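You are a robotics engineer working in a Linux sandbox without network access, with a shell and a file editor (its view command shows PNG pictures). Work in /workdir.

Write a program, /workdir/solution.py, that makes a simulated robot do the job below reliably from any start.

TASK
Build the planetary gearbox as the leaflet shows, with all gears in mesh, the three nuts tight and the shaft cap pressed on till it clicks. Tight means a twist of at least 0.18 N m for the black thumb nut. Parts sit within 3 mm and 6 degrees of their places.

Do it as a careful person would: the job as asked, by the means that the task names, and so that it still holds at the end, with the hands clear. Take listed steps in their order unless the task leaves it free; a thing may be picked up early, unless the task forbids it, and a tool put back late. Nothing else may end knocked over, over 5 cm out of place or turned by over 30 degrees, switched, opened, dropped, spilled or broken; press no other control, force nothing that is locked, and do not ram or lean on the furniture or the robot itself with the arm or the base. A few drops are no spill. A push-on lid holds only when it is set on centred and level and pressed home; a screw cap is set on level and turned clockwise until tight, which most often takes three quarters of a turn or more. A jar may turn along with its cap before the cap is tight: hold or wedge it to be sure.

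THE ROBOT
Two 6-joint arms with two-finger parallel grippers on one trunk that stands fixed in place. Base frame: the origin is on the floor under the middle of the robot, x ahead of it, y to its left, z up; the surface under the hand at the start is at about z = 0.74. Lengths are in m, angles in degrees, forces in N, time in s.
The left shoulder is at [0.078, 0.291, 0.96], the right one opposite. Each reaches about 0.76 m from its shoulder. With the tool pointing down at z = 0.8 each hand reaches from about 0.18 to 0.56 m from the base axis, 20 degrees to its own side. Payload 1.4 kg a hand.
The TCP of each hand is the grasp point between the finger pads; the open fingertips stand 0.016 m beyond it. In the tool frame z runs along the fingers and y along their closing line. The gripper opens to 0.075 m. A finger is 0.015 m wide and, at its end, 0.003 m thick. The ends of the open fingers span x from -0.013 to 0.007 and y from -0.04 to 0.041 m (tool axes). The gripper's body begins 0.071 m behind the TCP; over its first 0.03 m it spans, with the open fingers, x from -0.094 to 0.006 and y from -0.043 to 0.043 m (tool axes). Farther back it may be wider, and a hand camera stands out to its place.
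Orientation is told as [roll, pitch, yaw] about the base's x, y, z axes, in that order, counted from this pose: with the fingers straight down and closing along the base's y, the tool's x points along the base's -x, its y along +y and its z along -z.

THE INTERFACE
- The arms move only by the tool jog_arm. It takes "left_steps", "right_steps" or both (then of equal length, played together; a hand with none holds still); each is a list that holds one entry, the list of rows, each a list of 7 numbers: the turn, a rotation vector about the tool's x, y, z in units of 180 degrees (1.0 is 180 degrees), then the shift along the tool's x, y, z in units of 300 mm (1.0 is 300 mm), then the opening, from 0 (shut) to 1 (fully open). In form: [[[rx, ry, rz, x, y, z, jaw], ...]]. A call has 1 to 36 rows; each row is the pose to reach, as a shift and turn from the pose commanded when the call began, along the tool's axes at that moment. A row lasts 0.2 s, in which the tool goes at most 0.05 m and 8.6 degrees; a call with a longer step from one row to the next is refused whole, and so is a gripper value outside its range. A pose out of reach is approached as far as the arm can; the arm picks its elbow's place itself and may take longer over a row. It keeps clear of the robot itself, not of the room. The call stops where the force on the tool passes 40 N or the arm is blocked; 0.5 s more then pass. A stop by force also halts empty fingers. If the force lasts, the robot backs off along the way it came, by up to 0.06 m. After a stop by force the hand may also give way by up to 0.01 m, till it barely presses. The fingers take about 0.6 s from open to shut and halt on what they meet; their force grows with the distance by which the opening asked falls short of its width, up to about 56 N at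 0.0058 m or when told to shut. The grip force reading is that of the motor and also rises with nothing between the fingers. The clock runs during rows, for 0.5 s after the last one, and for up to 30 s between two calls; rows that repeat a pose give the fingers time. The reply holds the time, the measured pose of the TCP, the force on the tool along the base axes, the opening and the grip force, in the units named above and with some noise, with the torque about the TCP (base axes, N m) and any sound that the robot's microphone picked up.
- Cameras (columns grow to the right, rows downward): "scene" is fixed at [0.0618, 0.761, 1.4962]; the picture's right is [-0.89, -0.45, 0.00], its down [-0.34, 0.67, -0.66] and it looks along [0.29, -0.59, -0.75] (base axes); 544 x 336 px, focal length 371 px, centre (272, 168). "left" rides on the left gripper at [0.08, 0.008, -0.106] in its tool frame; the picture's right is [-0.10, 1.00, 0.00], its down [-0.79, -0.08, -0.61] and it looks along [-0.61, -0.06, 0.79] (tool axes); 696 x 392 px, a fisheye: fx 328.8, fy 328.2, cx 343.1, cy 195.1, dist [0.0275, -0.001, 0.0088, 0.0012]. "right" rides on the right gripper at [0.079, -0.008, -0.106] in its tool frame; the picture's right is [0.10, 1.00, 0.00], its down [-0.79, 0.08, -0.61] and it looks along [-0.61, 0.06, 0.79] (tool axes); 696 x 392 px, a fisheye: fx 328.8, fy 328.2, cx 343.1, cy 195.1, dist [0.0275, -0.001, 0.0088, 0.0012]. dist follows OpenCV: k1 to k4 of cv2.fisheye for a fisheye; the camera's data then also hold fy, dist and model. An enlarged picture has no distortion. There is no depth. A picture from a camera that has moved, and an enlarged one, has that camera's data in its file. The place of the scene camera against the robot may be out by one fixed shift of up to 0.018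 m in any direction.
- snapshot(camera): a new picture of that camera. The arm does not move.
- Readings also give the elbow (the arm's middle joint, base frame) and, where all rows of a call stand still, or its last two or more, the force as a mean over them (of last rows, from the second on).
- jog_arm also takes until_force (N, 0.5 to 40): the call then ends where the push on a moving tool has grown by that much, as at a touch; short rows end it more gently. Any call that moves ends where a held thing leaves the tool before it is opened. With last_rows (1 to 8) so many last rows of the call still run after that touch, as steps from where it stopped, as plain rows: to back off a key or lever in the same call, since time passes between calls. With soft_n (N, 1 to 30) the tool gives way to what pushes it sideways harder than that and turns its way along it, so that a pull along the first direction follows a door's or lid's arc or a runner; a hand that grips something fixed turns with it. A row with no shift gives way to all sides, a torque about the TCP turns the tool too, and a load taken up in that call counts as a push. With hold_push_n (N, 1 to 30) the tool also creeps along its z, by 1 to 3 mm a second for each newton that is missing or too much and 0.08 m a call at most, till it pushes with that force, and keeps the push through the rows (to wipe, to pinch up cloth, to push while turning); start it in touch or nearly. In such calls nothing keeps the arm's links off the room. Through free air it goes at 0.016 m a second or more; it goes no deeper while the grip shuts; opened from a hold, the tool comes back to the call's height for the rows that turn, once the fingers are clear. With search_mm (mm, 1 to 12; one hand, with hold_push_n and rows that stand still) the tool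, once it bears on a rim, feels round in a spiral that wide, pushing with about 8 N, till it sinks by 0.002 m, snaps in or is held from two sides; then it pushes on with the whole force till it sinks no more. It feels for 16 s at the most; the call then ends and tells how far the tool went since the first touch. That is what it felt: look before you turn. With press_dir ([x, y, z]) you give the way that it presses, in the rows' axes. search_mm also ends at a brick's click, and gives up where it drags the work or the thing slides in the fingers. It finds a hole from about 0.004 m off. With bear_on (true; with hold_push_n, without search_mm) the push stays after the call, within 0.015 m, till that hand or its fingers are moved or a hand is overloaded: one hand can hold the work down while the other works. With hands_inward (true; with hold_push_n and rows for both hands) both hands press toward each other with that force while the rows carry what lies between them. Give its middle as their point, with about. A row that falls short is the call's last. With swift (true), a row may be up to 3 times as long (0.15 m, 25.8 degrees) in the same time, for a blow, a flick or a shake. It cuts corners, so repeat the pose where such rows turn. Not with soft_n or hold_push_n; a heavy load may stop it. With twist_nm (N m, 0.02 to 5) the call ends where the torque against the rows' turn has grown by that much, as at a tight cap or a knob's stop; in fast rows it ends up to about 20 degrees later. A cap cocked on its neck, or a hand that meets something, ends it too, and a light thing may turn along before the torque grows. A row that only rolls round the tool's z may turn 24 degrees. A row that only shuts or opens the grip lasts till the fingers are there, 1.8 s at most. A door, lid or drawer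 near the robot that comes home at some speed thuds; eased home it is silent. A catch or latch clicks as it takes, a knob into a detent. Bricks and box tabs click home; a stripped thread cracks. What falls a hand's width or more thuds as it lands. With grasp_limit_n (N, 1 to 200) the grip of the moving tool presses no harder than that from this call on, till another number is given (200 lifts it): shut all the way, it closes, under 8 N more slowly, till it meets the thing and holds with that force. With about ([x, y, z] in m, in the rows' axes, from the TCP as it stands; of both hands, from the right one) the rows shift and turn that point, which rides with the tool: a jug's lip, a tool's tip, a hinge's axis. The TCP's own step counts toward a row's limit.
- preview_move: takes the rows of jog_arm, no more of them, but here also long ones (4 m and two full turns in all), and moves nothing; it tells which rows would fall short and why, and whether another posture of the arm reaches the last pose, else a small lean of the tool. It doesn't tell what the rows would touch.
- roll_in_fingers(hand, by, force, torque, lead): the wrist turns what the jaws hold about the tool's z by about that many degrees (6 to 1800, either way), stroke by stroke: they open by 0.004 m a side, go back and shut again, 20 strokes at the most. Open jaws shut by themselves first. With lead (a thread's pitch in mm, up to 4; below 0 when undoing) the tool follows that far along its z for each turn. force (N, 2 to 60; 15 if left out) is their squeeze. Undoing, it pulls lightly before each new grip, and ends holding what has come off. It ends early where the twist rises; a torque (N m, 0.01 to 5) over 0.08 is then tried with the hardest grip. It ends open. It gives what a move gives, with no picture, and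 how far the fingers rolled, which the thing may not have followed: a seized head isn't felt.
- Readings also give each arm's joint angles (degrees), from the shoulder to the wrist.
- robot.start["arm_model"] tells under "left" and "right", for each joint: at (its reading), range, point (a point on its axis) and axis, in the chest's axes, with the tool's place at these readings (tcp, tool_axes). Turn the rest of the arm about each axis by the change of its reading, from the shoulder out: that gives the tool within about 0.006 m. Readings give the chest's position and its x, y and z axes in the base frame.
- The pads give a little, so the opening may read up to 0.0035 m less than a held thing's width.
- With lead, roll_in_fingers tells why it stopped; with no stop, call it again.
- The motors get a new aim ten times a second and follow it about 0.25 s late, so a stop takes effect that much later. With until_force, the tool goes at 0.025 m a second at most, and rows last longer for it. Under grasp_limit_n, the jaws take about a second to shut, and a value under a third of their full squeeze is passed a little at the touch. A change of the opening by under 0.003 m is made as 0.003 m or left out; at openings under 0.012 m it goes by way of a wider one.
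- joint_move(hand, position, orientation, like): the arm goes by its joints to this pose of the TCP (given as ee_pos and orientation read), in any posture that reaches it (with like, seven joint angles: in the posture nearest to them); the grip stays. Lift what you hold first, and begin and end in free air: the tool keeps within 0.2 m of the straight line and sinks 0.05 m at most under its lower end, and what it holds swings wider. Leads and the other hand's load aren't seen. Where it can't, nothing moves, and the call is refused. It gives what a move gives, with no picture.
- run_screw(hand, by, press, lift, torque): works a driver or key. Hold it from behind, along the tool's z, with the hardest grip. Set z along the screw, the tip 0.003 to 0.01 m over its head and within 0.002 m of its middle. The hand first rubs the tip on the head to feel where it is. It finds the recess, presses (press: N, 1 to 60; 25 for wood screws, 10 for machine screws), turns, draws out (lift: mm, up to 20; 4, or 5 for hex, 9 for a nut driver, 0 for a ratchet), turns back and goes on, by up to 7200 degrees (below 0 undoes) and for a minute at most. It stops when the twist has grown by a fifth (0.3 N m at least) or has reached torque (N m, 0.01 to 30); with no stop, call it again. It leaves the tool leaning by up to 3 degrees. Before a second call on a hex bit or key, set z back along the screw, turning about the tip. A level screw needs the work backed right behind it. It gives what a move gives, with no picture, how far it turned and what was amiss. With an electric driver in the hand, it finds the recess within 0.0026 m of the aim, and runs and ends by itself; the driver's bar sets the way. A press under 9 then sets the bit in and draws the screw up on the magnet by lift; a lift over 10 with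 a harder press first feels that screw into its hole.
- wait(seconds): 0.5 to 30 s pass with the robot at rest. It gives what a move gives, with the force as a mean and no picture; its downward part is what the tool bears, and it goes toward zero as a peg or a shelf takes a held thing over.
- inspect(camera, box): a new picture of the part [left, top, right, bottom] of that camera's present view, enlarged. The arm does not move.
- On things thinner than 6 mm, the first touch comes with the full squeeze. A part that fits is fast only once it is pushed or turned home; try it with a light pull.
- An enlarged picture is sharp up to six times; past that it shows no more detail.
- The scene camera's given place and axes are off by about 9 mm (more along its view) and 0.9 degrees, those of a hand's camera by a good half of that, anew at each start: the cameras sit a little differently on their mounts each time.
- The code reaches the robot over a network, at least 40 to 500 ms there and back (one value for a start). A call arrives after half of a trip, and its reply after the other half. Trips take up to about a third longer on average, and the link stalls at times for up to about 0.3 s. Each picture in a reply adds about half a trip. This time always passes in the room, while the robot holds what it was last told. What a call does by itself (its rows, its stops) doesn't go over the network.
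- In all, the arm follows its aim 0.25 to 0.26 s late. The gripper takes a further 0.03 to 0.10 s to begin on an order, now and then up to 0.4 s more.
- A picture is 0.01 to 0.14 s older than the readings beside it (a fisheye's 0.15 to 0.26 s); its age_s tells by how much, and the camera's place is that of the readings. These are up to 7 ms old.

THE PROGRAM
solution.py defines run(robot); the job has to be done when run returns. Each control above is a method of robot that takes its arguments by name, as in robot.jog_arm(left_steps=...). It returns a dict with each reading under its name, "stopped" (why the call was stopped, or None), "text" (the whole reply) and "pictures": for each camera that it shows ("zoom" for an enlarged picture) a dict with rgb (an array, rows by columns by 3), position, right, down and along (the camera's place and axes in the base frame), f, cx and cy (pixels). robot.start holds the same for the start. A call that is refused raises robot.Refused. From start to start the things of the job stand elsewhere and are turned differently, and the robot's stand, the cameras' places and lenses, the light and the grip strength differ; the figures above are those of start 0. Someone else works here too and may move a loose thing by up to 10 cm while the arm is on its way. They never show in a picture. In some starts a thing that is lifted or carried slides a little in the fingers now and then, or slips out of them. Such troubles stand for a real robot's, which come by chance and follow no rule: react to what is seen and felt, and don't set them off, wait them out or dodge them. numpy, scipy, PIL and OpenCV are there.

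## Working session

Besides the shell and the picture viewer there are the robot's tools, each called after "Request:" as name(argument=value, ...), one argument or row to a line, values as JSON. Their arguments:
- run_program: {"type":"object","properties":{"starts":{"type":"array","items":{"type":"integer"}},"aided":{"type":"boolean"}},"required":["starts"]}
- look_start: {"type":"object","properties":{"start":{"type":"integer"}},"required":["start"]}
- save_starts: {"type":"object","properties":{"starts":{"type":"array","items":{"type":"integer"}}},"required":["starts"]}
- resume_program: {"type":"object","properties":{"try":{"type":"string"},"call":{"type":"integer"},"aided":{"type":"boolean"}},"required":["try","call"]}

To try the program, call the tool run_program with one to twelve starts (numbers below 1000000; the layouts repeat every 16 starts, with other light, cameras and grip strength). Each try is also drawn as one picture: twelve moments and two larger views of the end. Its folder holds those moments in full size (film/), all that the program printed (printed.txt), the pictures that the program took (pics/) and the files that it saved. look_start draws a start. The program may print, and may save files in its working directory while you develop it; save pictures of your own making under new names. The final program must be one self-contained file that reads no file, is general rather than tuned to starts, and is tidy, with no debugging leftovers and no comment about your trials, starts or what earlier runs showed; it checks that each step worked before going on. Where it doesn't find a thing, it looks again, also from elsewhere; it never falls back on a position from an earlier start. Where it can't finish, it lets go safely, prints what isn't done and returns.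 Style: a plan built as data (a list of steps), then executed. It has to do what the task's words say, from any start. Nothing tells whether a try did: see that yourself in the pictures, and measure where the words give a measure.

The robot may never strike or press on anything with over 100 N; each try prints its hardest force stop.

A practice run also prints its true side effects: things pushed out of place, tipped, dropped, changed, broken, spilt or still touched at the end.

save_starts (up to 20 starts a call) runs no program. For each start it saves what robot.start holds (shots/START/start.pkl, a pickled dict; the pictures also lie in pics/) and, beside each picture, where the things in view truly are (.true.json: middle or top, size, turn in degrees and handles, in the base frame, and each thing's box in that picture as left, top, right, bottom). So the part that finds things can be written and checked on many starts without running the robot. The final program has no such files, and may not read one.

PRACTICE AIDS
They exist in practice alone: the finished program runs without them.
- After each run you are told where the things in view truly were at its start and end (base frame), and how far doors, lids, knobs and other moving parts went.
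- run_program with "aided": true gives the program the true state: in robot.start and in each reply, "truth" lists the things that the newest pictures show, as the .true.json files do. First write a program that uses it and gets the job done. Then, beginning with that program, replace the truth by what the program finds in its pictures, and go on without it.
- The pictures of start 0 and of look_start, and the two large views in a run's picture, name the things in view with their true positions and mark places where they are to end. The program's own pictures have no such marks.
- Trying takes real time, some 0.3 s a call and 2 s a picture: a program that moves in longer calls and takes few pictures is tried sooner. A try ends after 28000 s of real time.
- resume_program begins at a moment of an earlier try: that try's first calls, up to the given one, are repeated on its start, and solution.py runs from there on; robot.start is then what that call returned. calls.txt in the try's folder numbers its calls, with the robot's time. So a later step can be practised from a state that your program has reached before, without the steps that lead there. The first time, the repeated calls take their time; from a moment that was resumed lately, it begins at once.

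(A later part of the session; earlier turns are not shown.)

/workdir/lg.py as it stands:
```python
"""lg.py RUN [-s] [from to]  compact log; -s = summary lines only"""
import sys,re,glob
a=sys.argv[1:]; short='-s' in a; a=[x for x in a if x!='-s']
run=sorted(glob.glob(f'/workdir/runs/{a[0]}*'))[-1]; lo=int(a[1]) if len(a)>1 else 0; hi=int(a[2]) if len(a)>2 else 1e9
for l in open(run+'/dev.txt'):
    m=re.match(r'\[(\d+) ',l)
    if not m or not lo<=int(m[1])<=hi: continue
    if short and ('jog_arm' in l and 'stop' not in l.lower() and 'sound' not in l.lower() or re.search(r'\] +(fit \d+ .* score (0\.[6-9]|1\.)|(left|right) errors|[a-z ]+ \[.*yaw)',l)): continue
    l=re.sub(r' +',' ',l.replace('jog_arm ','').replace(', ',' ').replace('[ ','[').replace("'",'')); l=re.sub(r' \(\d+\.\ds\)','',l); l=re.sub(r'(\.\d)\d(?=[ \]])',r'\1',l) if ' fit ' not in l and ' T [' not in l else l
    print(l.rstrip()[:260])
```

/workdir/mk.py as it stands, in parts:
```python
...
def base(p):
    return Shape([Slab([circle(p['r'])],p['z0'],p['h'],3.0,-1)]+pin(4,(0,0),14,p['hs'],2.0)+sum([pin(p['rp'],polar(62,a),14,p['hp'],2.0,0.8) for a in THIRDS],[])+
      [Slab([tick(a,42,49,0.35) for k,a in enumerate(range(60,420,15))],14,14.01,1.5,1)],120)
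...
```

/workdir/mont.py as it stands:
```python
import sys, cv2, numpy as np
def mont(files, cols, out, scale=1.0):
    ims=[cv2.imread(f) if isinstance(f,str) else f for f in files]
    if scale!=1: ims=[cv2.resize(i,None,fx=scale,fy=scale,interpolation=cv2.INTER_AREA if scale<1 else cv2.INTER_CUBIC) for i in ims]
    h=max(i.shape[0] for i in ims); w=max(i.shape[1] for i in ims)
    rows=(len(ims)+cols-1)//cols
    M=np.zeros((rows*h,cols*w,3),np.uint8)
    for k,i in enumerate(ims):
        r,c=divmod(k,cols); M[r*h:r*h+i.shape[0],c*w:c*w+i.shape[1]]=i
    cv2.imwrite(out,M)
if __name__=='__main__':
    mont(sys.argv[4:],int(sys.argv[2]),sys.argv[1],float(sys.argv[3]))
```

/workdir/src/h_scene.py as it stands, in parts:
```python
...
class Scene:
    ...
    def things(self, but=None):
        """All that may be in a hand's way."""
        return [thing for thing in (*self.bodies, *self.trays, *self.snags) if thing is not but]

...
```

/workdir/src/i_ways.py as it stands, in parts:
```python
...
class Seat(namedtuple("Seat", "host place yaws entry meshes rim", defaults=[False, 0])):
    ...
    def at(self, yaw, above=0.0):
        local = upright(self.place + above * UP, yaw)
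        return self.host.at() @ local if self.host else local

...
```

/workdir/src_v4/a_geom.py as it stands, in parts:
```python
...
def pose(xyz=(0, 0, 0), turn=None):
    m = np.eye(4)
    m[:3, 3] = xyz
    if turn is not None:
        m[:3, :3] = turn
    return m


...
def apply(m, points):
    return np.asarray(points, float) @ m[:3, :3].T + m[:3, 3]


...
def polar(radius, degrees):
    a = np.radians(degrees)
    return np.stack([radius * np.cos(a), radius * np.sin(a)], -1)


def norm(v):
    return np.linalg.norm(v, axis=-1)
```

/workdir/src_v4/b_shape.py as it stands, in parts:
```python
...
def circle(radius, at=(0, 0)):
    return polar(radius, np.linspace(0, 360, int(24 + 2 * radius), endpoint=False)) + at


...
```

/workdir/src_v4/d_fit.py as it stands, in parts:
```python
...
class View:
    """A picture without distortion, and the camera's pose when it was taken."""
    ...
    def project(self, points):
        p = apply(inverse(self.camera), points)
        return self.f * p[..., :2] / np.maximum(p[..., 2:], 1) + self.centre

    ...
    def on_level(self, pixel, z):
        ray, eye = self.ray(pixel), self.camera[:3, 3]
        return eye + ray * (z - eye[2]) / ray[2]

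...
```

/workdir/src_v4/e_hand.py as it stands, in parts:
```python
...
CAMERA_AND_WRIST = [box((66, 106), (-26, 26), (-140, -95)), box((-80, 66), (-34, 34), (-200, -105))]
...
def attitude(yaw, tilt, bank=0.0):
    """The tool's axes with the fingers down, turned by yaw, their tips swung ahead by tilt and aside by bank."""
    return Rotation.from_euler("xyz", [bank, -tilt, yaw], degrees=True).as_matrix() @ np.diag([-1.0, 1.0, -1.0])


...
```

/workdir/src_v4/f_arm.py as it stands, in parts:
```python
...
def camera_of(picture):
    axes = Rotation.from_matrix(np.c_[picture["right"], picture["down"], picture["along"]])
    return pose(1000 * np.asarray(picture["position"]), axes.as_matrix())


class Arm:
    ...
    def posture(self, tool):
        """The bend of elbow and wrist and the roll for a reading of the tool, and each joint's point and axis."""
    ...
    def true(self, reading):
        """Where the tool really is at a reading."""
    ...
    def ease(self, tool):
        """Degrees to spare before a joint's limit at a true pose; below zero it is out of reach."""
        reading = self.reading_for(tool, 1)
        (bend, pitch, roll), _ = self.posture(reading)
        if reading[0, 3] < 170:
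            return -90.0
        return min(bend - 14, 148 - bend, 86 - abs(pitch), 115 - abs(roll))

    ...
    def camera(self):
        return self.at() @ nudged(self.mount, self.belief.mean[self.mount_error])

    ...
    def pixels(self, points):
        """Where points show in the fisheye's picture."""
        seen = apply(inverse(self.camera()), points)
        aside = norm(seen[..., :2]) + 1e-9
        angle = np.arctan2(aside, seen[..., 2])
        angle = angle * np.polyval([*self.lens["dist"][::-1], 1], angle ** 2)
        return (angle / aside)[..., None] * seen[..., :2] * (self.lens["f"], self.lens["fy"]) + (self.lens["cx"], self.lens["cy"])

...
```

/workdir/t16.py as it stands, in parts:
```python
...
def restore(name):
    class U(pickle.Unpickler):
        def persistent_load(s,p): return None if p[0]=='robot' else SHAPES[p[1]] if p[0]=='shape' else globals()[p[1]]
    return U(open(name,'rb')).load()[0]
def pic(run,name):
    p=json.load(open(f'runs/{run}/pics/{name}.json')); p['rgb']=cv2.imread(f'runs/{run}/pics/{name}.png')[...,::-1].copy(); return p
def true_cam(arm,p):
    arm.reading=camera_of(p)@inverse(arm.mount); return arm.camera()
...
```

```bash
cd /workdir; python lg.py 035_start49 192 212 | grep -vE ' crept| lag |colour|errors|base score|carrier score' | cut -c1-170;  python lg.py 035_start49 212 470 | grep -E 'STEP|WAY|lower|TROUBLE|sits|entered' | cut -c1-150
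```

```text
[192 413s] fit 132 r planet score 0.65 n 383 d [-0.71 1.58 0.43 0.32 0.59 -0.42] at [296.6 49.9 863.17] yaw -100.5
[192 413s] fit 133 r planet score 0.64 n 377 d [-0.89 1.99 1.02 3.58 1.87 -0.24] at [297.04 50. 863.76] yaw -100.3
[192 413s] miss [-2.4 0.2 67.1 0.0 0.6 -0.0]
[193 418s] right 11 [295.2 35.2 825.5] [-4.2 -25.6 7.9] F [0.9 0.4 0.6] T [-0.02 0.01 0.04] gap 14.4 56.4
[194 418s] fit 136 r planet score 0.64 n 383 d [-0.12 0.19 -0.01 0.32 0.22 0.16] at [296.57 48.33 797.52] yaw -100.4
[194 418s] fit 137 r planet score 0.64 n 384 d [-0.21 0.3 0.02 0.81 0.65 0.35] at [296.7 48.4 797.55] yaw -100.2
[194 418s] miss [-0.9 0.9 1.4 0.1 0.2 0.0]
[195 422s] right 6 [294.1 34.7 824.3] [-4.3 -25.5 8.0] F [0.0 0.8 0.2] T [0.0 0.04 0.0] gap 14.4 57.0
[196 422s] fit 140 r planet score 0.63 n 384 d [-0.15 0.35 -0.15 0.14 0.15 0.04] at [295.77 47.54 796.28] yaw -100.3
[196 422s] fit 141 r planet score 0.62 n 384 d [-0.25 0.49 -0.17 0.43 0.54 0.15] at [295.93 47.61 796.27] yaw -100.2
[196 422s] miss [0.1 0.4 0.3 0.2 0.3 0.1]
[197 422s] fit 144 r planet score 0.62 n 383 d [-0.14 0.38 -0.19 0.11 0.08 0.03] at [295.79 47.53 796.23] yaw -100.3
[197 422s] fit 145 r planet score 0.61 n 384 d [-0.25 0.56 -0.22 0.42 0.46 0.11] at [295.98 47.61 796.2 ] yaw -100.2
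[197 422s] miss [0.2 0.4 10.2 0.2 0.3 0.1]
[198 427s] right 6 [293.2 35.2 813.8] [-5.0 -25.0 8.4] F [0.7 -0.3 1.4] T [-0.01 0.01 0.01] gap 14.4 57.1
[199 427s] fit 148 r planet score 0.63 n 369 d [-0.06 0.24 -0.12 0.1 0.09 -0.05] at [295.1 47.49 785.51] yaw -100.3
[199 427s] fit 149 r planet score 0.62 n 368 d [-0.05 0.2 -0.04 0.37 0.3 -0.09] at [295.06 47.49 785.59] yaw -100.4
[199 427s] miss [0.3 0.2 -0.4 0.1 -0.3 -0.1]
[200 431s] right 9 {until_force: 28} [291.4 36.3 801.4] [-4.5 -24.7 8.3] F [2.1 1.8 4.9] T [-0.16 0.66 -0.09] gap 14.4 56.9
[200 431s] lower 10.0 [-0.4 -2.3 0.9 -0.3 -0.0 -0. ]
[201 431s] fit 152 r planet score 0.71 n 151 d [-0.16 0.5 -0.24 0.21 0.17 -0.01] at [293.22 48.93 773.21] yaw -100.2
[201 431s] entered [-0.4 -1.9 0.3 -0.2 0.1 0.3]
[202 433s] right 3 {until_force: 28} [291.3 36.4 801.3] [-4.5 -24.7 8.3] F [1.5 1.9 4.9] T [-0.14 0.64 -0.05] gap 14.4 57.1
[202 433s] lower 7.340475237508391 [-0.3 -2.2 3.6 -0.1 0.1 0.3]
[203 440s] right 33 {until_force: 28} [292.3 33.8 801.2] [-4.8 -24.5 9.0] F [-1.7 -4.0 4.5] T [0.1 0.39 0.05] gap 14.4 56.2
[203 440s] lower 7.340475237508391 [2.1 -0.8 3.5 -0.2 -0.2 0.9]
[204 441s] right 1 [292.1 33.9 801. ] [-5.0 -24.4 9.2] F [-0.4 -3.8 4.8] T [0.12 0.44 0.1] gap 24.3 0.1
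[205 444s] right 10 [291. 31.3 891.9] [-4.9 -24.6 9.5] F [1.2 -0.4 -2.3] T [0.01 0.02 0.01] gap 24.3 0.1
[206 444s] fit 155 r planet score 0.32 n 333 d [-0.13 1.18 -0.28 -0.19 -0.05 -0.14] at [296. 45.79 762.82] yaw -96.6
[206 444s] fit 156 r planet score 0.81 n 412 d [0.19 0.3 8.32 -4.56 -2. -3.22] at [295.11 45.56 771.42] yaw -99.6
[206 444s] sits planet [0.2 0.0 8.6 -4.4 -2.1 0. ]
[207 451s] right 21 [297.9 21.3 927.4] [2.8 1.9 117.7] F [-2.9 -3.1 -0.9] T [0.03 0.03 0.01] gap 24.3 0.1
[209 451s] fit 159 r planet score 0.28 n 573 d [-0.08 -0.14 -1.14 -0. 0.11 -3.29] at [295.02 45.76 761.89] yaw -99.4
[209 451s] fit 160 r planet score 0.73 n 617 d [-0.35 -0.56 6.9 -5.48 -1.95 -3.67] at [294.65 46.06 769.94] yaw -99.7
[209 451s] sits planet [-0.0 -0.3 7.7 -5.3 -2.1 0. ]
[210 459s] right 22 [283.2 42.8 925.9] [-3.1 1.8 -1.9] F [1.5 3.1 1.3] T [0.01 0.0 0.03] gap 24.3 0.0
[211 459s] fit 163 r planet score 0.33 n 518 d [-0.31 1.05 -0.96 -0.2 -0.04 -5.38] at [296.51 45.87 762.08] yaw -101.8
[211 459s] fit 164 r planet score 0.71 n 560 d [0.25 0.19 7.56 -5.31 -2.35 -3.36] at [295.62 45.39 770.6 ] yaw -99.7
[211 459s] sits planet [0.2 0.0 8.0 -5.1 -2.4 0. ]
[211 459s] TROUBLE Trouble("the planet doesnt sit in its seat")
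[211 459s] STEP 7 a lower planet 1
[212 464s] right 11 [316.5 31.5 900.4] [-0.7 -1.4 54.0] F [-2.2 -1.9 -1.8] T [-0.03 -0.03 -0.02] gap 24.3 0.0
[215 467s] WAY (right 10 31) cost 5.6 None
[246 539s] lower 10.0 [-1.7 7.1 67.6 -0.3 -0.0 -3.9]
[260 552s] lower 10.0 [-1.3 9.5 67.9 -0.5 0.3 -3.7 ]
[274 566s] lower 10.0 [-3.0 9.7 67.0 -0.9 0.1 -3.2]
[288 581s] lower 10.0 [-4.0 12.4 68.3 -0.9 0.1 -3.2]
[302 595s] lower 10.0 [-4.6 11.7 70.3 -0.9 -0.2 -3.0]
[316 609s] lower 10.0 [-2.5 13.1 71.4 -0.9 -0.2 -3. ]
[330 622s] lower 10.0 [-2.6 13.3 71.6 -0.9 -0.2 -3.1]
[344 637s] lower 10.0 [-2.5 11.8 71.6 -1.1 -0.0 -2.9]
[358 651s] lower 10.0 [-3.7 14.5 72.5 -1.1 -0.0 -2.7]
[359 652s] TROUBLE Trouble("the planet doesnt slide on")
[359 652s] STEP 7 a lower planet 2
[369 672s] WAY (left 0 31) cost 2.5 None
[387 729s] lower 10.0 [0.2 -0.8 -0.6 -0.0 0.0 -0.0]
[388 729s] entered [-0.1 -0.5 -0.6 -0.1 -0.0 -0.9]
[389 732s] lower 6.591931329465644 [-0.2 0.5 0.4 -0.0 0.0 -0.3]
[392 735s] sits planet [0.0 -0. -2.0 2.9 -3.6 0. ]
[392 735s] STEP 8 a lower planet
[394 741s] WAY (right 10 31) cost 2.1 None
[411 793s] lower 10.0 [0.9 -0.2 -0.8 0.3 -0.2 0.0]
[412 793s] entered [-0.0 -0.3 -0.9 0.4 -0.0 -0.3]
[413 796s] lower 5.238140535991836 [0.9 -0.0 0.2 0.1 0.1 -0.4]
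[416 799s] sits planet [-0.0 -0.1 -0.0 0.0 -0.0 -0. ]
[416 799s] STEP 9 a lower planet
[418 805s] WAY (right 10 31) cost 1.3 None
[433 841s] lower 10.0 [-0.2 0.0 0.3 -0.0 -0.0 0.1]
[434 841s] entered [-0.5 0.7 0.1 -0.2 0.0 1.2]
[435 843s] lower 4.131405002915827 [0.4 0.1 4.7 -0.3 -0.1 0.3]
[436 851s] lower 4.131405002915827 [1.0 0.3 0.8 0.0 -0.3 0.2]
[439 854s] sits planet [0.2 0.3 -0.0 -0.0 0.0 0. ]
[439 854s] STEP 10 the yellow carrier
[439 854s] WAY (left 10 32) cost 0.0 None
[452 888s] lower 78.0 [-0.4 0.8 -1.8 -0.0 -0.0 0.0]
[453 888s] entered [-0.3 0.2 -1.3 -0.1 0.0 0.0]
[454 893s] lower 0.0 [-0.8 0.3 0.2 0.0 0.2 -0.0]
[457 897s] sits yellow carrier [-0.5 0.0 -0.0 0.0 -0.0 -0. ]
[457 897s] STEP 11 the upper ring gear
[457 897s] WAY (left 10 21) cost 0.0 None
```

```bash
cd /workdir; python lg.py 035_start49 213 247 | grep -vE ' crept| lag |colour|errors|carrier score' | cut -c1-175 | head -70; ls runs/035_start49/fits | grep -E 'c(199|201|206|223|230)_planet'
```

```text
[213 464s] fit 165 r base score 0.83 n 1894 d [-0.36 0.66 -0.06 0.06 0.13 -0.02] at [324.71 48.56 739.14] yaw -13.7
[214 467s] right 5 [310.7 25.2 905. ] [-0.5 -1.4 54.2] F [3.0 4.1 0.8] T [-0.02 0.01 -0.01] gap 24.3 0.0
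[215 467s] WAY (right 10 31) cost 5.6 None
[216 500s] right 12 [298.3 36.7 836.4] [-1.1 -1.1 22.3] F [-0.4 0.1 1.9] T [-0.01 0.02 0.02] gap 30.4 0.0
[217 500s] fit 167 r planet score 0.74 n 475 d [0.13 -0.42 0.02 -0.3 0.06 0.04] at [294.94 45.54 771.13] yaw -99.7
[218 503s] right 8 {until_force: 30} [297.8 34.4 805.5] [-1.5 -0.9 21.7] F [0.4 0.1 1.7] T [-0.02 0.04 -0.04] gap 30.4 0.1
[219 504s] right 1 [297.8 32.2 805.2] [-2.1 -0.7 21.7] F [0.0 -0.5 1.7] T [-0.05 -0.04 -0.01] gap 14.8 57.4
[220 507s] right 10 [298.6 30.3 894.8] [-2.2 -0.8 21.7] F [-1.0 -2.0 0.3] T [-0.02 -0.03 0.01] gap 14.8 56.8
[221 513s] right 25 [301.2 33.7 894.4] [2.8 -10.8 162.3] F [1.2 0.9 0.1] T [-0.03 0.01 0.03] gap 14.8 57.2
[223 513s] fit 168 r base score 0.87 n 1358 d [-0.11 0.37 -0.17 0.09 0.11 0.1 ] at [324.76 48.38 739.03] yaw -13.6
[223 513s] fit 170 r planet score 0.72 n 386 d [0.53 -1.42 -0.02 0.18 0.74 -7.1 ] at [298.67 43.89 861.94] yaw 34.3
[223 513s] miss [ 3.1 -0.3 65.8 -0.0 0.6 -14.6 ]
[224 516s] right 13 [299.3 33. 893.3] [2.3 -11.3 172.8] F [-2.8 -4.2 -1.4] T [0.01 -0.01 0.04] gap 14.8 56.8 right hand out of reach approached as far as the arm can: row 3 (r
[226 516s] fit 171 r base score 0.87 n 1344 d [-0.43 -0.03 -0.13 0.05 0.07 -0.07] at [324.35 48.05 739.05] yaw -13.7
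[226 516s] fit 173 r planet score 0.72 n 388 d [0.13 -0.12 0.22 0.23 0.21 -0.45] at [297.53 43.07 861.13] yaw 44.6
[226 516s] miss [2.1 -0.2 65.0 0.1 0.4 -4.7]
[227 518s] right 11 [298.5 32.7 893. ] [1.9 -11.0 173.0] F [4.3 6.0 0.1] T [0.01 0.05 -0.01] gap 14.8 56.7 right hand out of reach approached as far as the arm can: row 1 (row
[229 518s] fit 174 r base score 0.86 n 1348 d [-0.74 0.22 0.01 0.06 0.05 0.1 ] at [323.99 48.35 739.19] yaw -13.6
[229 518s] fit 176 r planet score 0.73 n 388 d [0.04 -0.03 0.08 0.14 0.14 -0.24] at [296.83 42.23 860.73] yaw 44.6
[229 518s] miss [1.1 -0.5 64.6 0.1 0.2 -4.8]
[230 521s] right 11 [297.4 33.6 893.9] [2.2 -11.0 173.3] F [-0.5 -1.7 -2.0] T [0.05 -0.01 -0.01] gap 14.8 57.1 right hand out of reach approached as far as the arm can: row 1 
[232 521s] fit 177 r base score 0.86 n 1356 d [-0.33 -0.01 -0.23 -0.01 0.04 0.04] at [324.05 48.11 738.95] yaw -13.6
[232 521s] fit 179 r planet score 0.73 n 388 d [0. 0.01 -0.02 0.11 0.12 -0.15] at [295.96 43.89 861.9 ] yaw 44.9
[232 521s] miss [1.9 1.1 65.9 -0.0 0.3 -4.5]
[233 524s] right 11 [296.7 34.3 893.8] [2.2 -11.0 173.5] F [1.1 0.7 0.2] T [-0.02 0.03 0.0] gap 14.8 56.7 right hand out of reach approached as far as the arm can: row 1 (row 
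[235 524s] fit 180 r base score 0.86 n 1352 d [-0.06 0.03 -0.04 0.01 0.03 -0.01] at [324.25 48.14 739.14] yaw -13.6
[235 524s] fit 182 r planet score 0.74 n 389 d [-0.03 0.04 -0.05 0.09 0.11 -0.13] at [295.16 44.25 861.94] yaw 45.0
[235 524s] miss [1.6 1.9 75.9 -0.0 0.4 -4.5]
[236 529s] right 17 [294.9 32.9 885.2] [2.0 -10.7 173.4] F [0.1 0.0 2.7] T [0.01 0.03 -0.01] gap 14.8 57.2
[238 529s] fit 183 r base score 0.86 n 1326 d [0.95 -0.01 -0.31 0.02 0.01 -0.12] at [325.23 47.87 738.87] yaw -13.7
[238 529s] fit 185 r planet score 0.72 n 391 d [-0.07 0.11 -0.12 0.03 0.06 -0.14] at [293.11 43.09 853.5 ] yaw 44.9
[238 529s] miss [-0.8 3.0 67.5 -0.0 0.0 -4.4]
[239 532s] right 11 [294.5 32.6 884.6] [2.3 -10.6 173.7] F [-2.1 -2.6 -0.3] T [0.02 0.03 -0.01] gap 14.8 57.3 right hand out of reach approached as far as the arm can: row 1 (
[241 532s] fit 186 r base score 0.86 n 1354 d [-0.96 0.1 -0.1 -0. 0.04 0.13] at [323.94 48.4 739.08] yaw -13.5
[241 532s] fit 188 r planet score 0.73 n 390 d [-0.1 0.14 -0.2 0.07 0.05 -0.15] at [293.15 42.56 852.81] yaw 45.1
[241 532s] miss [-1.0 2.2 66.9 -0.3 0.3 -4.3]
[242 534s] right 11 [294.3 33.9 884.9] [2.3 -10.6 173.8] F [-1.9 -3.6 -0.3] T [0.02 -0.03 0.01] gap 14.8 56.7 right hand out of reach approached as far as the arm can: row 1 (
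[244 534s] fit 189 r base score 0.86 n 1354 d [-0.13 0.11 -0.03 -0. 0.03 0.02] at [324.32 48.33 739.15] yaw -13.5
[244 534s] fit 191 r planet score 0.74 n 392 d [-0.1 0.14 -0.2 0.07 0.05 -0.11] at [293.01 43.82 853.31] yaw 45.2
[244 534s] miss [-0.1 3.1 67.4 -0.2 0.2 -4.3]
[245 536s] right 11 [292.7 34.2 883.2] [2.1 -10.3 174.2] F [2.4 3.4 -0.4] T [0.01 0.03 0.02] gap 14.8 57.0 right hand out of reach approached as far as the arm can: row 1 (row
[246 539s] right 9 {until_force: 28} [293. 34.8 871.9] [2.0 -10.2 174.2] F [0.2 -0.8 1.5] T [-0.01 0.04 -0.01] gap 14.8 56.8
[246 539s] lower 10.0 [-1.7 7.1 67.6 -0.3 -0.0 -3.9]
[247 540s] right 6 [293. 35.4 883.3] [2.1 -10.3 174.2] F [0.6 0.5 -1.6] T [0.01 -0.01 0.0] gap 14.8 57.3
0148_c199_planet_0.63.jpg
0149_c199_planet_0.62.jpg
0152_c201_planet_0.71.jpg
0155_c206_planet_0.32.jpg
0156_c206_planet_0.81.jpg
0170_c223_planet_0.72.jpg
```

```bash
cd /workdir; grep -E '^\[(224|236) ' runs/035_start49/dev.txt | grep jog | cut -c150-600; cat > t32.py <<'E'
from t16 import *
shop=restore(sorted(glob.glob('runs/035_start49/state_07*'))[0]); arm=shop.right
r=pose((291.4,36.3,801.4),attitude(8.3,24.7,-4.5)); print(arm.posture(r)[0], arm.ease(arm.true(r)))
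t=arm.true(r)
for b in CAMERA_AND_WRIST: c=apply(t,b.corners); print(c.min(0),c.max(0))
print('cam',apply(t,arm.mount[:3,3]))
print([ (b.kind,np.round(b.at()[:3,3])) for b in shop.things() if norm(b.at()[:2,3]-(200,30))<200])
E
python t32.py; ls runs/035_start49/film | head -20; python mont.py v/m.png 3 0.7 runs/035_start49/fits/0148* runs/035_start49/fits/0152* runs/035_start49/fits/0156*
```

```text
ach, approached as far as the arm can: row 3 (row 3: joint 6 at its end (1 is at the shoulder); short by 0.001 m and 4.0 degrees)

(np.float64(87.66779654106452), np.float64(31.68112989586635), np.float64(50.15279534850277)) 54.403678978000684
[127.86   8.47 837.94] [188.24  65.19 896.36]
[136.07   1.73 864.69] [ 314.58   85.02 1015.27]
cam [170.49  29.83 860.68]
[('red carrier', array([325.,  48., 753.])), ('base', array([325.,  48., 739.])), ('planet', array([ 295., -110.,  743.]))]
00_0s.png
01_51s.png
02_103s.png
03_174s.png
04_278s.png
05_464s.png
06_654s.png
07_863s.png
08_1067s.png
09_1323s.png
10_1632s.png
11_1970s.png
```

View /workdir/v/m.png

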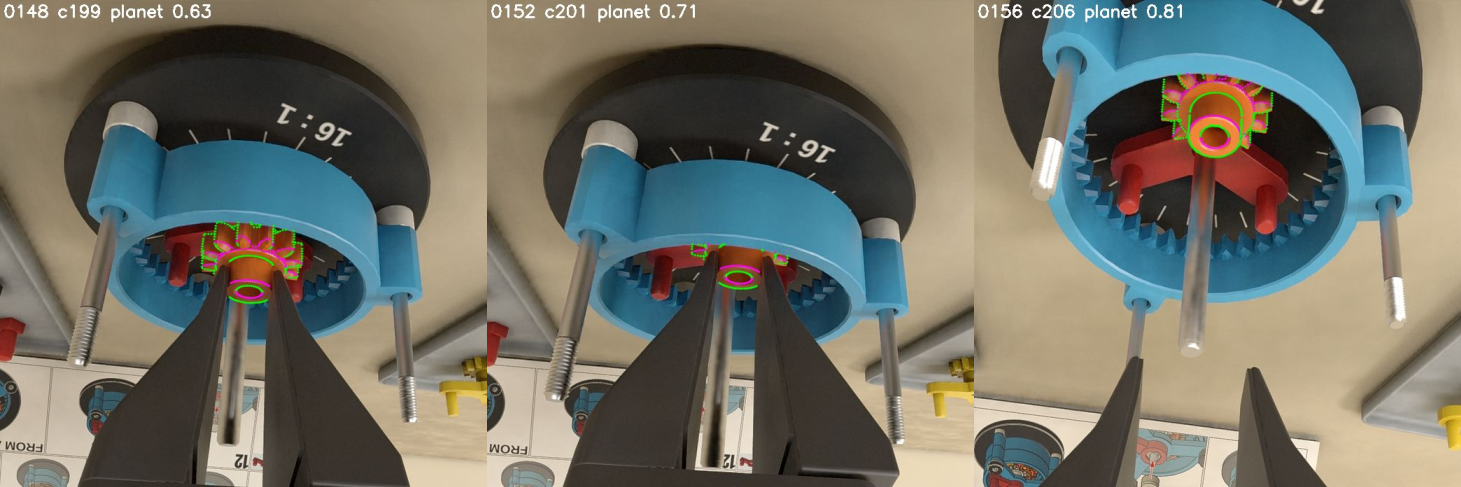

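```bash
cd /workdir; python mont.py v/m.png 2 1.0 runs/035_start49/film/05_464s.png shots/1/pics/*scene.png; python -c "
from PIL import Image; print(Image.open('/workdir/v/m.png').size)"
```

```text
(1280, 400)
```

View /workdir/v/m.png

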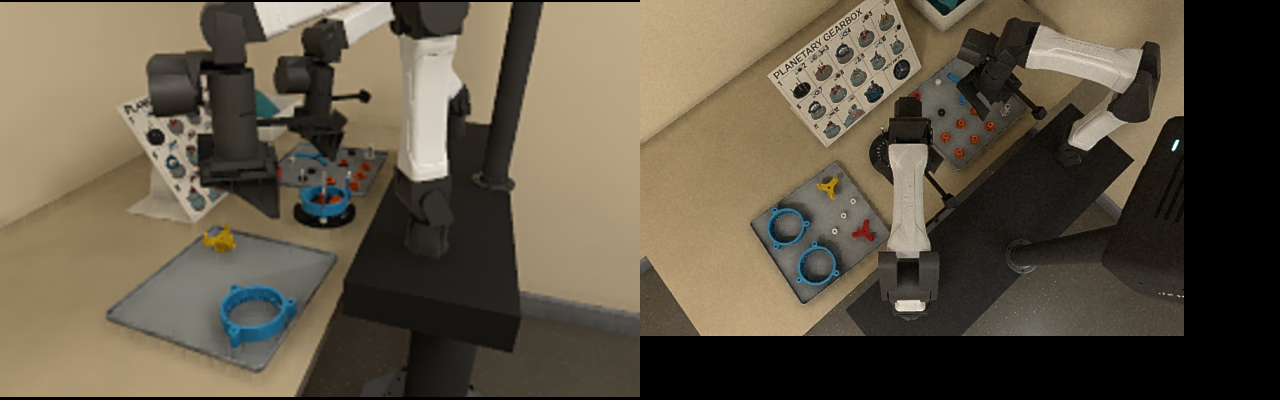

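```bash
cd /workdir; cat > t33.py <<'E'
from t16 import *
s=pickle.load(open('shots/1/start.pkl','rb')); p=s['pictures']['scene']
v=View(p['rgb'],p['f'],p['cx'],p['cy'],camera_of(p))
im=(255*(p['rgb'][...,::-1]/255)**0.5).astype(np.uint8); im=cv2.resize(im,None,fx=2.5,fy=2.5,interpolation=cv2.INTER_CUBIC)
for z,col in ((850,(0,255,0)),(870,(0,0,255))):
    for x in (140,160,180):
        pts=v.project(np.c_[np.full(9,x),np.linspace(-400,400,9),np.full(9,z)])
        for q in pts: cv2.circle(im,tuple(int(a) for a in (q+.5)*2.5),2,col,-1)
    for y in (300,-300):
        pts=v.project(np.c_[polar(35,np.arange(0,360,20))+(60,y),np.full(18,z)])
        for q in pts: cv2.circle(im,tuple(int(a) for a in (q+.5)*2.5),1,col,-1)
cv2.imwrite('v/m.png',im[200:,450:])
E
python t33.py
```

```text
(no output)
```

View /workdir/v/m.png

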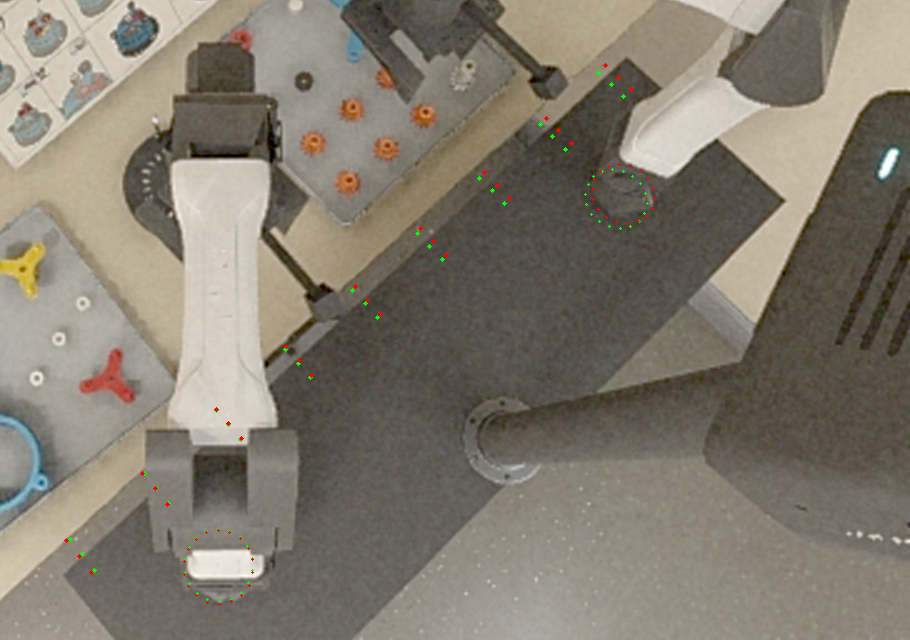

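```bash
cd /workdir; cat > t34.py <<'E'
from t16 import *
from scipy.optimize import least_squares
def vw(k):
    p=pickle.load(open(f'shots/{k}/start.pkl','rb'))['pictures']['scene']; return View(p['rgb'],p['f'],p['cx'],p['cy'],camera_of(p))
v=vw(1); px=lambda a,b:np.array([(a+450)/2.5-.5,(b+200)/2.5-.5])
for z in (835,850,865): print(z,[np.round(v.on_level(px(*q),z)[:2]) for q in ((627,58),(65,575),(783,200),(503,440))])
for k in range(0,16,3): print(np.round(vw(k).camera[:3,3]))
# hand pictures that may show the plate
import re
best=[]
for run in ('035_start50','035_start49'):
    shop=restore(sorted(glob.glob(f'runs/{run}/state_05*'))[0])
    for fn in glob.glob(f'runs/{run}/pics/*_[lr]*t.json'):
        name=os.path.basename(fn)[:-5]; arm=shop.left if 'left' in name else shop.right
        p=json.load(open(fn)); true_cam(arm,p)
        pts=np.c_[np.full(41,165),np.linspace(-400,400,41),np.full(41,850)]; q=arm.pixels(pts)
        n=((q>10).all(1)&(q<(686,382)).all(1)&(norm(q-(343,195))<345)).sum(); best.append((n,run,name))
print(sorted(best)[::-1][:8])
E
python t34.py
```

```text
835 [array([ 172., -450.]), array([157., 428.]), array([ -68., -453.]), array([-46., -14.])]
850 [array([ 171., -440.]), array([156., 425.]), array([ -66., -443.]), array([-44., -10.])]
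865 [array([ 171., -430.]), array([156., 422.]), array([ -63., -433.]), array([-41.,  -7.])]
[  62.  761. 1496.]
[ 289.  967. 1391.]
[  77.  120. 1822.]
[  13.  853. 1213.]
[ 135.  280. 1783.]
[  66.  931. 1375.]
[(np.int64(38), '035_start50', '740_right'), (np.int64(35), '035_start50', '727_right'), (np.int64(28), '035_start50', '738_right'), (np.int64(26), '035_start50', '742_right'), (np.int64(23), '035_start49', '117_left'), (np.int64(19), '035_start50', '120_right'), (np.int64(18), '035_start50', '697_right'), (np.int64(18), '035_start50', '693_left')]
```

```bash
cd /workdir; cat > t35.py <<'E'
from t16 import *
run='035_start50'; shop=restore(sorted(glob.glob(f'runs/{run}/state_20*'))[0]); ims=[]
for name in ('740_right','727_right','738_right','693_left'):
    arm=shop.left if 'left' in name else shop.right; p=pic(run,name); cam=true_cam(arm,p); print(name,cam[:3,3])
    im=np.ascontiguousarray((255*(p['rgb'][...,::-1]/255)**0.5).astype(np.uint8))
    for z,x,col in ((850,165,(0,255,0)),(790,165,(0,0,255)),(740,200,(255,0,0))):
        for q in arm.pixels(np.c_[np.full(23,x),np.linspace(-440,440,23),np.full(23,z)]): cv2.circle(im,tuple(int(a) for a in q+.5),2,col,-1)
    ims.append(im)
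mont(ims,2,'v/m.png',1.0)
E
python t35.py
```

```text
740_right [ 211.59 -388.01 1076.24]
727_right [ 272.33 -405.98 1043.09]
738_right [ 229.67 -165.47 1075.13]
693_left [ 177.41  165.12 1071.42]
```

View /workdir/v/m.png

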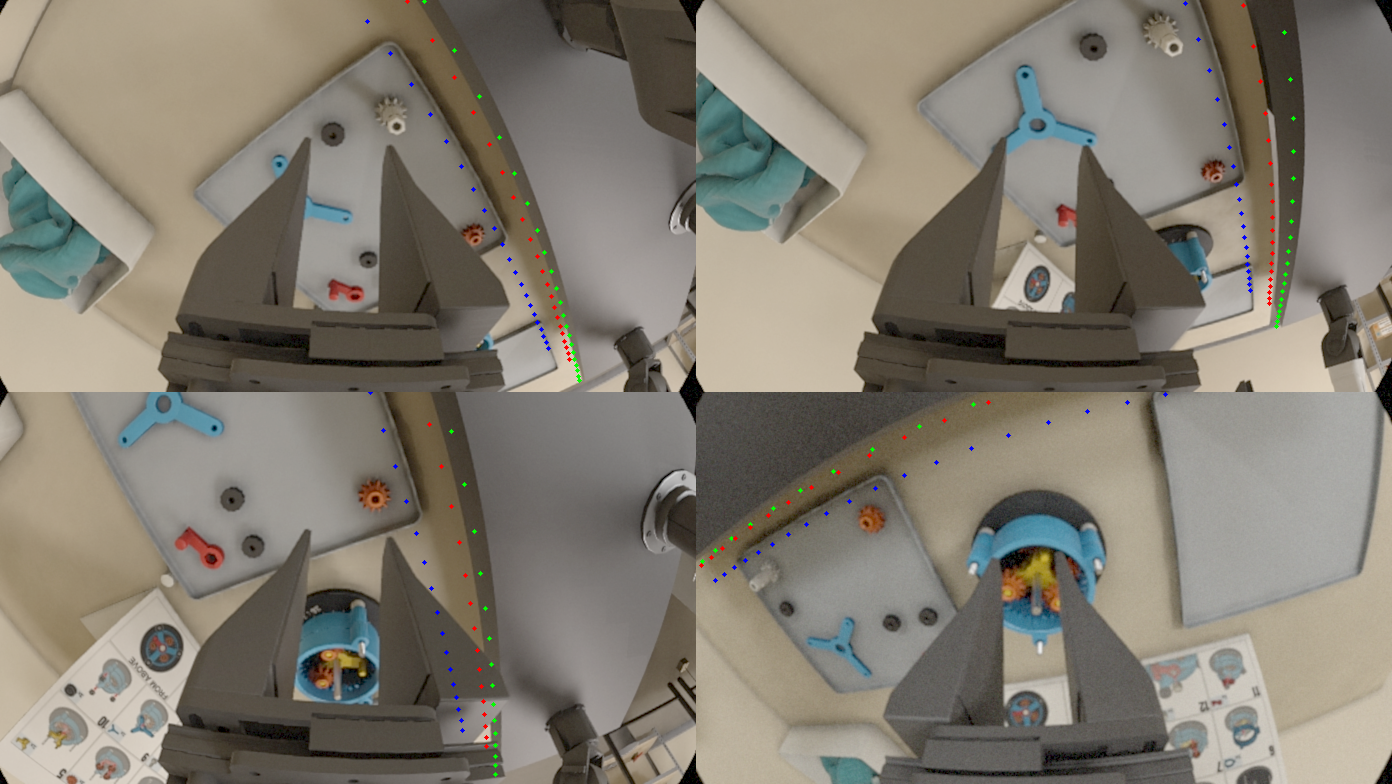

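```bash
cd /workdir; cat > t36.py <<'E'
from t16 import *
import re
for run in ('035_start50','035_start49','035_start54','035_start61','035_start55','035_start51'):
    shop=restore(sorted(glob.glob(f'runs/{run}/state_1[5-9]*'))[0]); X=np.arange(135,185,1.); Z=np.arange(830,900,1.); tot=np.zeros((len(Z),len(X))); cams=[]
    for fn in glob.glob(f'runs/{run}/pics/*_[lr]*t.json'):
        name=os.path.basename(fn)[:-5]; arm=shop.left if 'left' in name else shop.right
        if int(name.split('_')[0])<20: continue
        p=json.load(open(fn)); cam=true_cam(arm,p); ys=np.linspace(-400,400,81)
        q=arm.pixels(np.c_[np.full(81,160),ys,np.full(81,860)]); ok=(q>25).all(1)&(q<(670,290)).all(1)&(norm(q-(343,195))<330)
        if ok.sum()<12 or cam[0,3]<185: continue
        g=np.log(cv2.GaussianBlur(pic(run,name)['rgb'].mean(2).astype('f'),(0,0),0.8)+5)
        P=np.stack(np.meshgrid(Z,X,ys[ok],indexing='ij'),-1)[...,[1,2,0]]
        a,b=(arm.pixels(P+(d,0,0)).astype('f').reshape(-1,ok.sum(),2) for d in (-1,1))
        e=(cv2.remap(g,a,None,cv2.INTER_LINEAR)-cv2.remap(g,b,None,cv2.INTER_LINEAR)).clip(0,.15).mean(1).reshape(tot.shape)
        tot+=e; cams.append(int(cam[0,3]))
    if len(cams)>1:
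        z,x=np.unravel_index(tot.argmax(),tot.shape); print(run,X[x],Z[z],round(tot.max()/len(cams),3),cams, 'base',np.round(shop.base.at()[:3,3]))
E
python t36.py
```

```text
035_start50 157.0 858.0 0.091 [187, 188, 186, 189, 306, 186, 447, 186, 271, 229, 186, 186, 211] base [335. 108. 739.]
```

```bash
cd /workdir; grep -E 'STEP|TROUBLE' runs/035_start50/dev.txt | cut -c1-90 | head -24 | tr '\n' ';'; echo; tail -30 runs/035_start50/dev.txt | grep missing;  grep -m1 missing runs/035_start50/dev.txt; grep -E ' planet score' runs/035_start50/dev.txt | sed -E 's/ +/ /g; s/ \([0-9.]+s\)//; s/ d \[.*\] at/ at/' | awk '{c=substr($1,2)+0} c<150 || (c>380 && c<420)' | cut -c1-100 | head -60
```

```text
[4 2s] STEP 0 finding the parts ;[120 210s] STEP 1 standing the base within reach ;[120 210s] STEP 2 a spacer on a post ;[135 245s] STEP 3 a spacer on a post ;[152 284s] STEP 4 a spacer on a post ;[169 320s] STEP 5 the red carrier on the shaft ;[188 357s] STEP 6 the lower ring gear ;[203 392s] STEP 7 a lower planet ;[271 541s] STEP 8 a lower planet ;[336 682s] STEP 9 a lower planet ;[397 815s] TROUBLE Trouble("the planet isn't seen where it was");[397 815s] STEP 9 a lower planet 1;[462 934s] STEP 10 the yellow carrier ;[478 971s] STEP 11 the upper ring gear ;[494 1008s] STEP 12 an upper planet ;[556 1153s] STEP 13 an upper planet ;[618 1287s] STEP 14 an upper planet ;[709 1475s] STEP 15 the sun gear ;[726 1514s] STEP 16 the bridge ;[742 1550s] STEP 17 a nut on a post ;[756 1585s] STEP 18 tightening a nut ;[825 1762s] STEP 19 a nut on a post ;[842 1796s] STEP 20 tightening a nut ;[913 1980s] STEP 21 a nut on a post ;
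[1031 2258s] missing []
[120 210s] missing ['planet', 'planet']
[17 18s] fit 5 r planet score 0.76 n 573 at [303.8 -55.67 744.84] yaw 7.1
[17 18s] fit 6 r planet score 0.76 n 573 at [303.8 -55.66 744.83] yaw 7.1
[18 18s] fit 7 r planet score 0.77 n 629 at [ 302.02 -124.68 743.09] yaw -6.3
[18 18s] fit 8 r planet score 0.77 n 629 at [ 302.02 -124.68 743.08] yaw -6.3
[20 18s] fit 11 r planet score 0.83 n 512 at [ 299.11 -193.02 741.67] yaw 10.5
[20 18s] fit 12 r planet score 0.82 n 512 at [ 299.11 -193.02 741.66] yaw 10.5
[28 39s] fit 20 r planet score 0.81 n 594 at [ 298.62 -194.9 741.73] yaw 12.4
[30 43s] fit 24 r planet score 0.81 n 609 at [ 298.33 -195.23 742.07] yaw 12.3
[30 43s] fit 25 r planet score 0.78 n 129 at [299.63 -58.15 741.44] yaw 8.6
[30 43s] fit 26 r planet score 0.87 n 95 at [ 298.88 -126.59 741.85] yaw -4.1
[101 169s] fit 72 r planet score 0.78 n 638 at [ 228.82 -196.22 741.69] yaw 3.8
[101 169s] fit 73 r planet score 0.77 n 638 at [ 228.82 -196.22 741.67] yaw 3.8
[384 781s] fit 193 r planet score 0.03 n 528 at [ 298.13 -198.23 742.47] yaw 13.0
[384 781s] fit 194 r planet score 0.19 n 415 at [ 303.26 -157.27 742.91] yaw 19.7
[386 786s] fit 195 r planet score 0.02 n 619 at [ 298.37 -198.38 742.44] yaw 13.0
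[386 786s] fit 196 r planet score 0.04 n 628 at [ 302.07 -173.39 742.5 ] yaw 11.4
[388 790s] fit 197 r planet score 0.02 n 616 at [ 298.68 -198.2 742.45] yaw 13.0
[388 790s] fit 198 r planet score 0.03 n 614 at [ 285.57 -214.67 742.45] yaw 24.7
[390 796s] fit 199 r planet score 0.02 n 623 at [ 298.6 -198.3 742.42] yaw 12.9
[390 796s] fit 200 r planet score 0.04 n 627 at [ 295.26 -170.92 742.51] yaw 14.8
[393 804s] fit 201 l planet score 0.12 n 557 at [ 298.47 -198.18 742.28] yaw 13.0
[393 804s] fit 202 l planet score 0.16 n 545 at [ 329.17 -201.3 742.8 ] yaw 18.6
[395 809s] fit 203 l planet score 0.13 n 511 at [ 298.19 -198.42 742.18] yaw 12.9
[395 809s] fit 204 l planet score 0.23 n 505 at [ 335.77 -186.76 743.13] yaw 2.5
[397 815s] fit 205 l planet score 0.16 n 516 at [ 298.47 -198.29 742.43] yaw 12.9
[397 815s] fit 206 l planet score 0.20 n 534 at [ 299.38 -162.08 741.77] yaw 16.9
[403 826s] fit 208 r planet score 0.77 n 631 at [ 305.49 -131.26 741.3 ] yaw 10.9
[403 826s] fit 209 r planet score 0.76 n 631 at [ 305.5 -131.25 741.29] yaw 10.9
```

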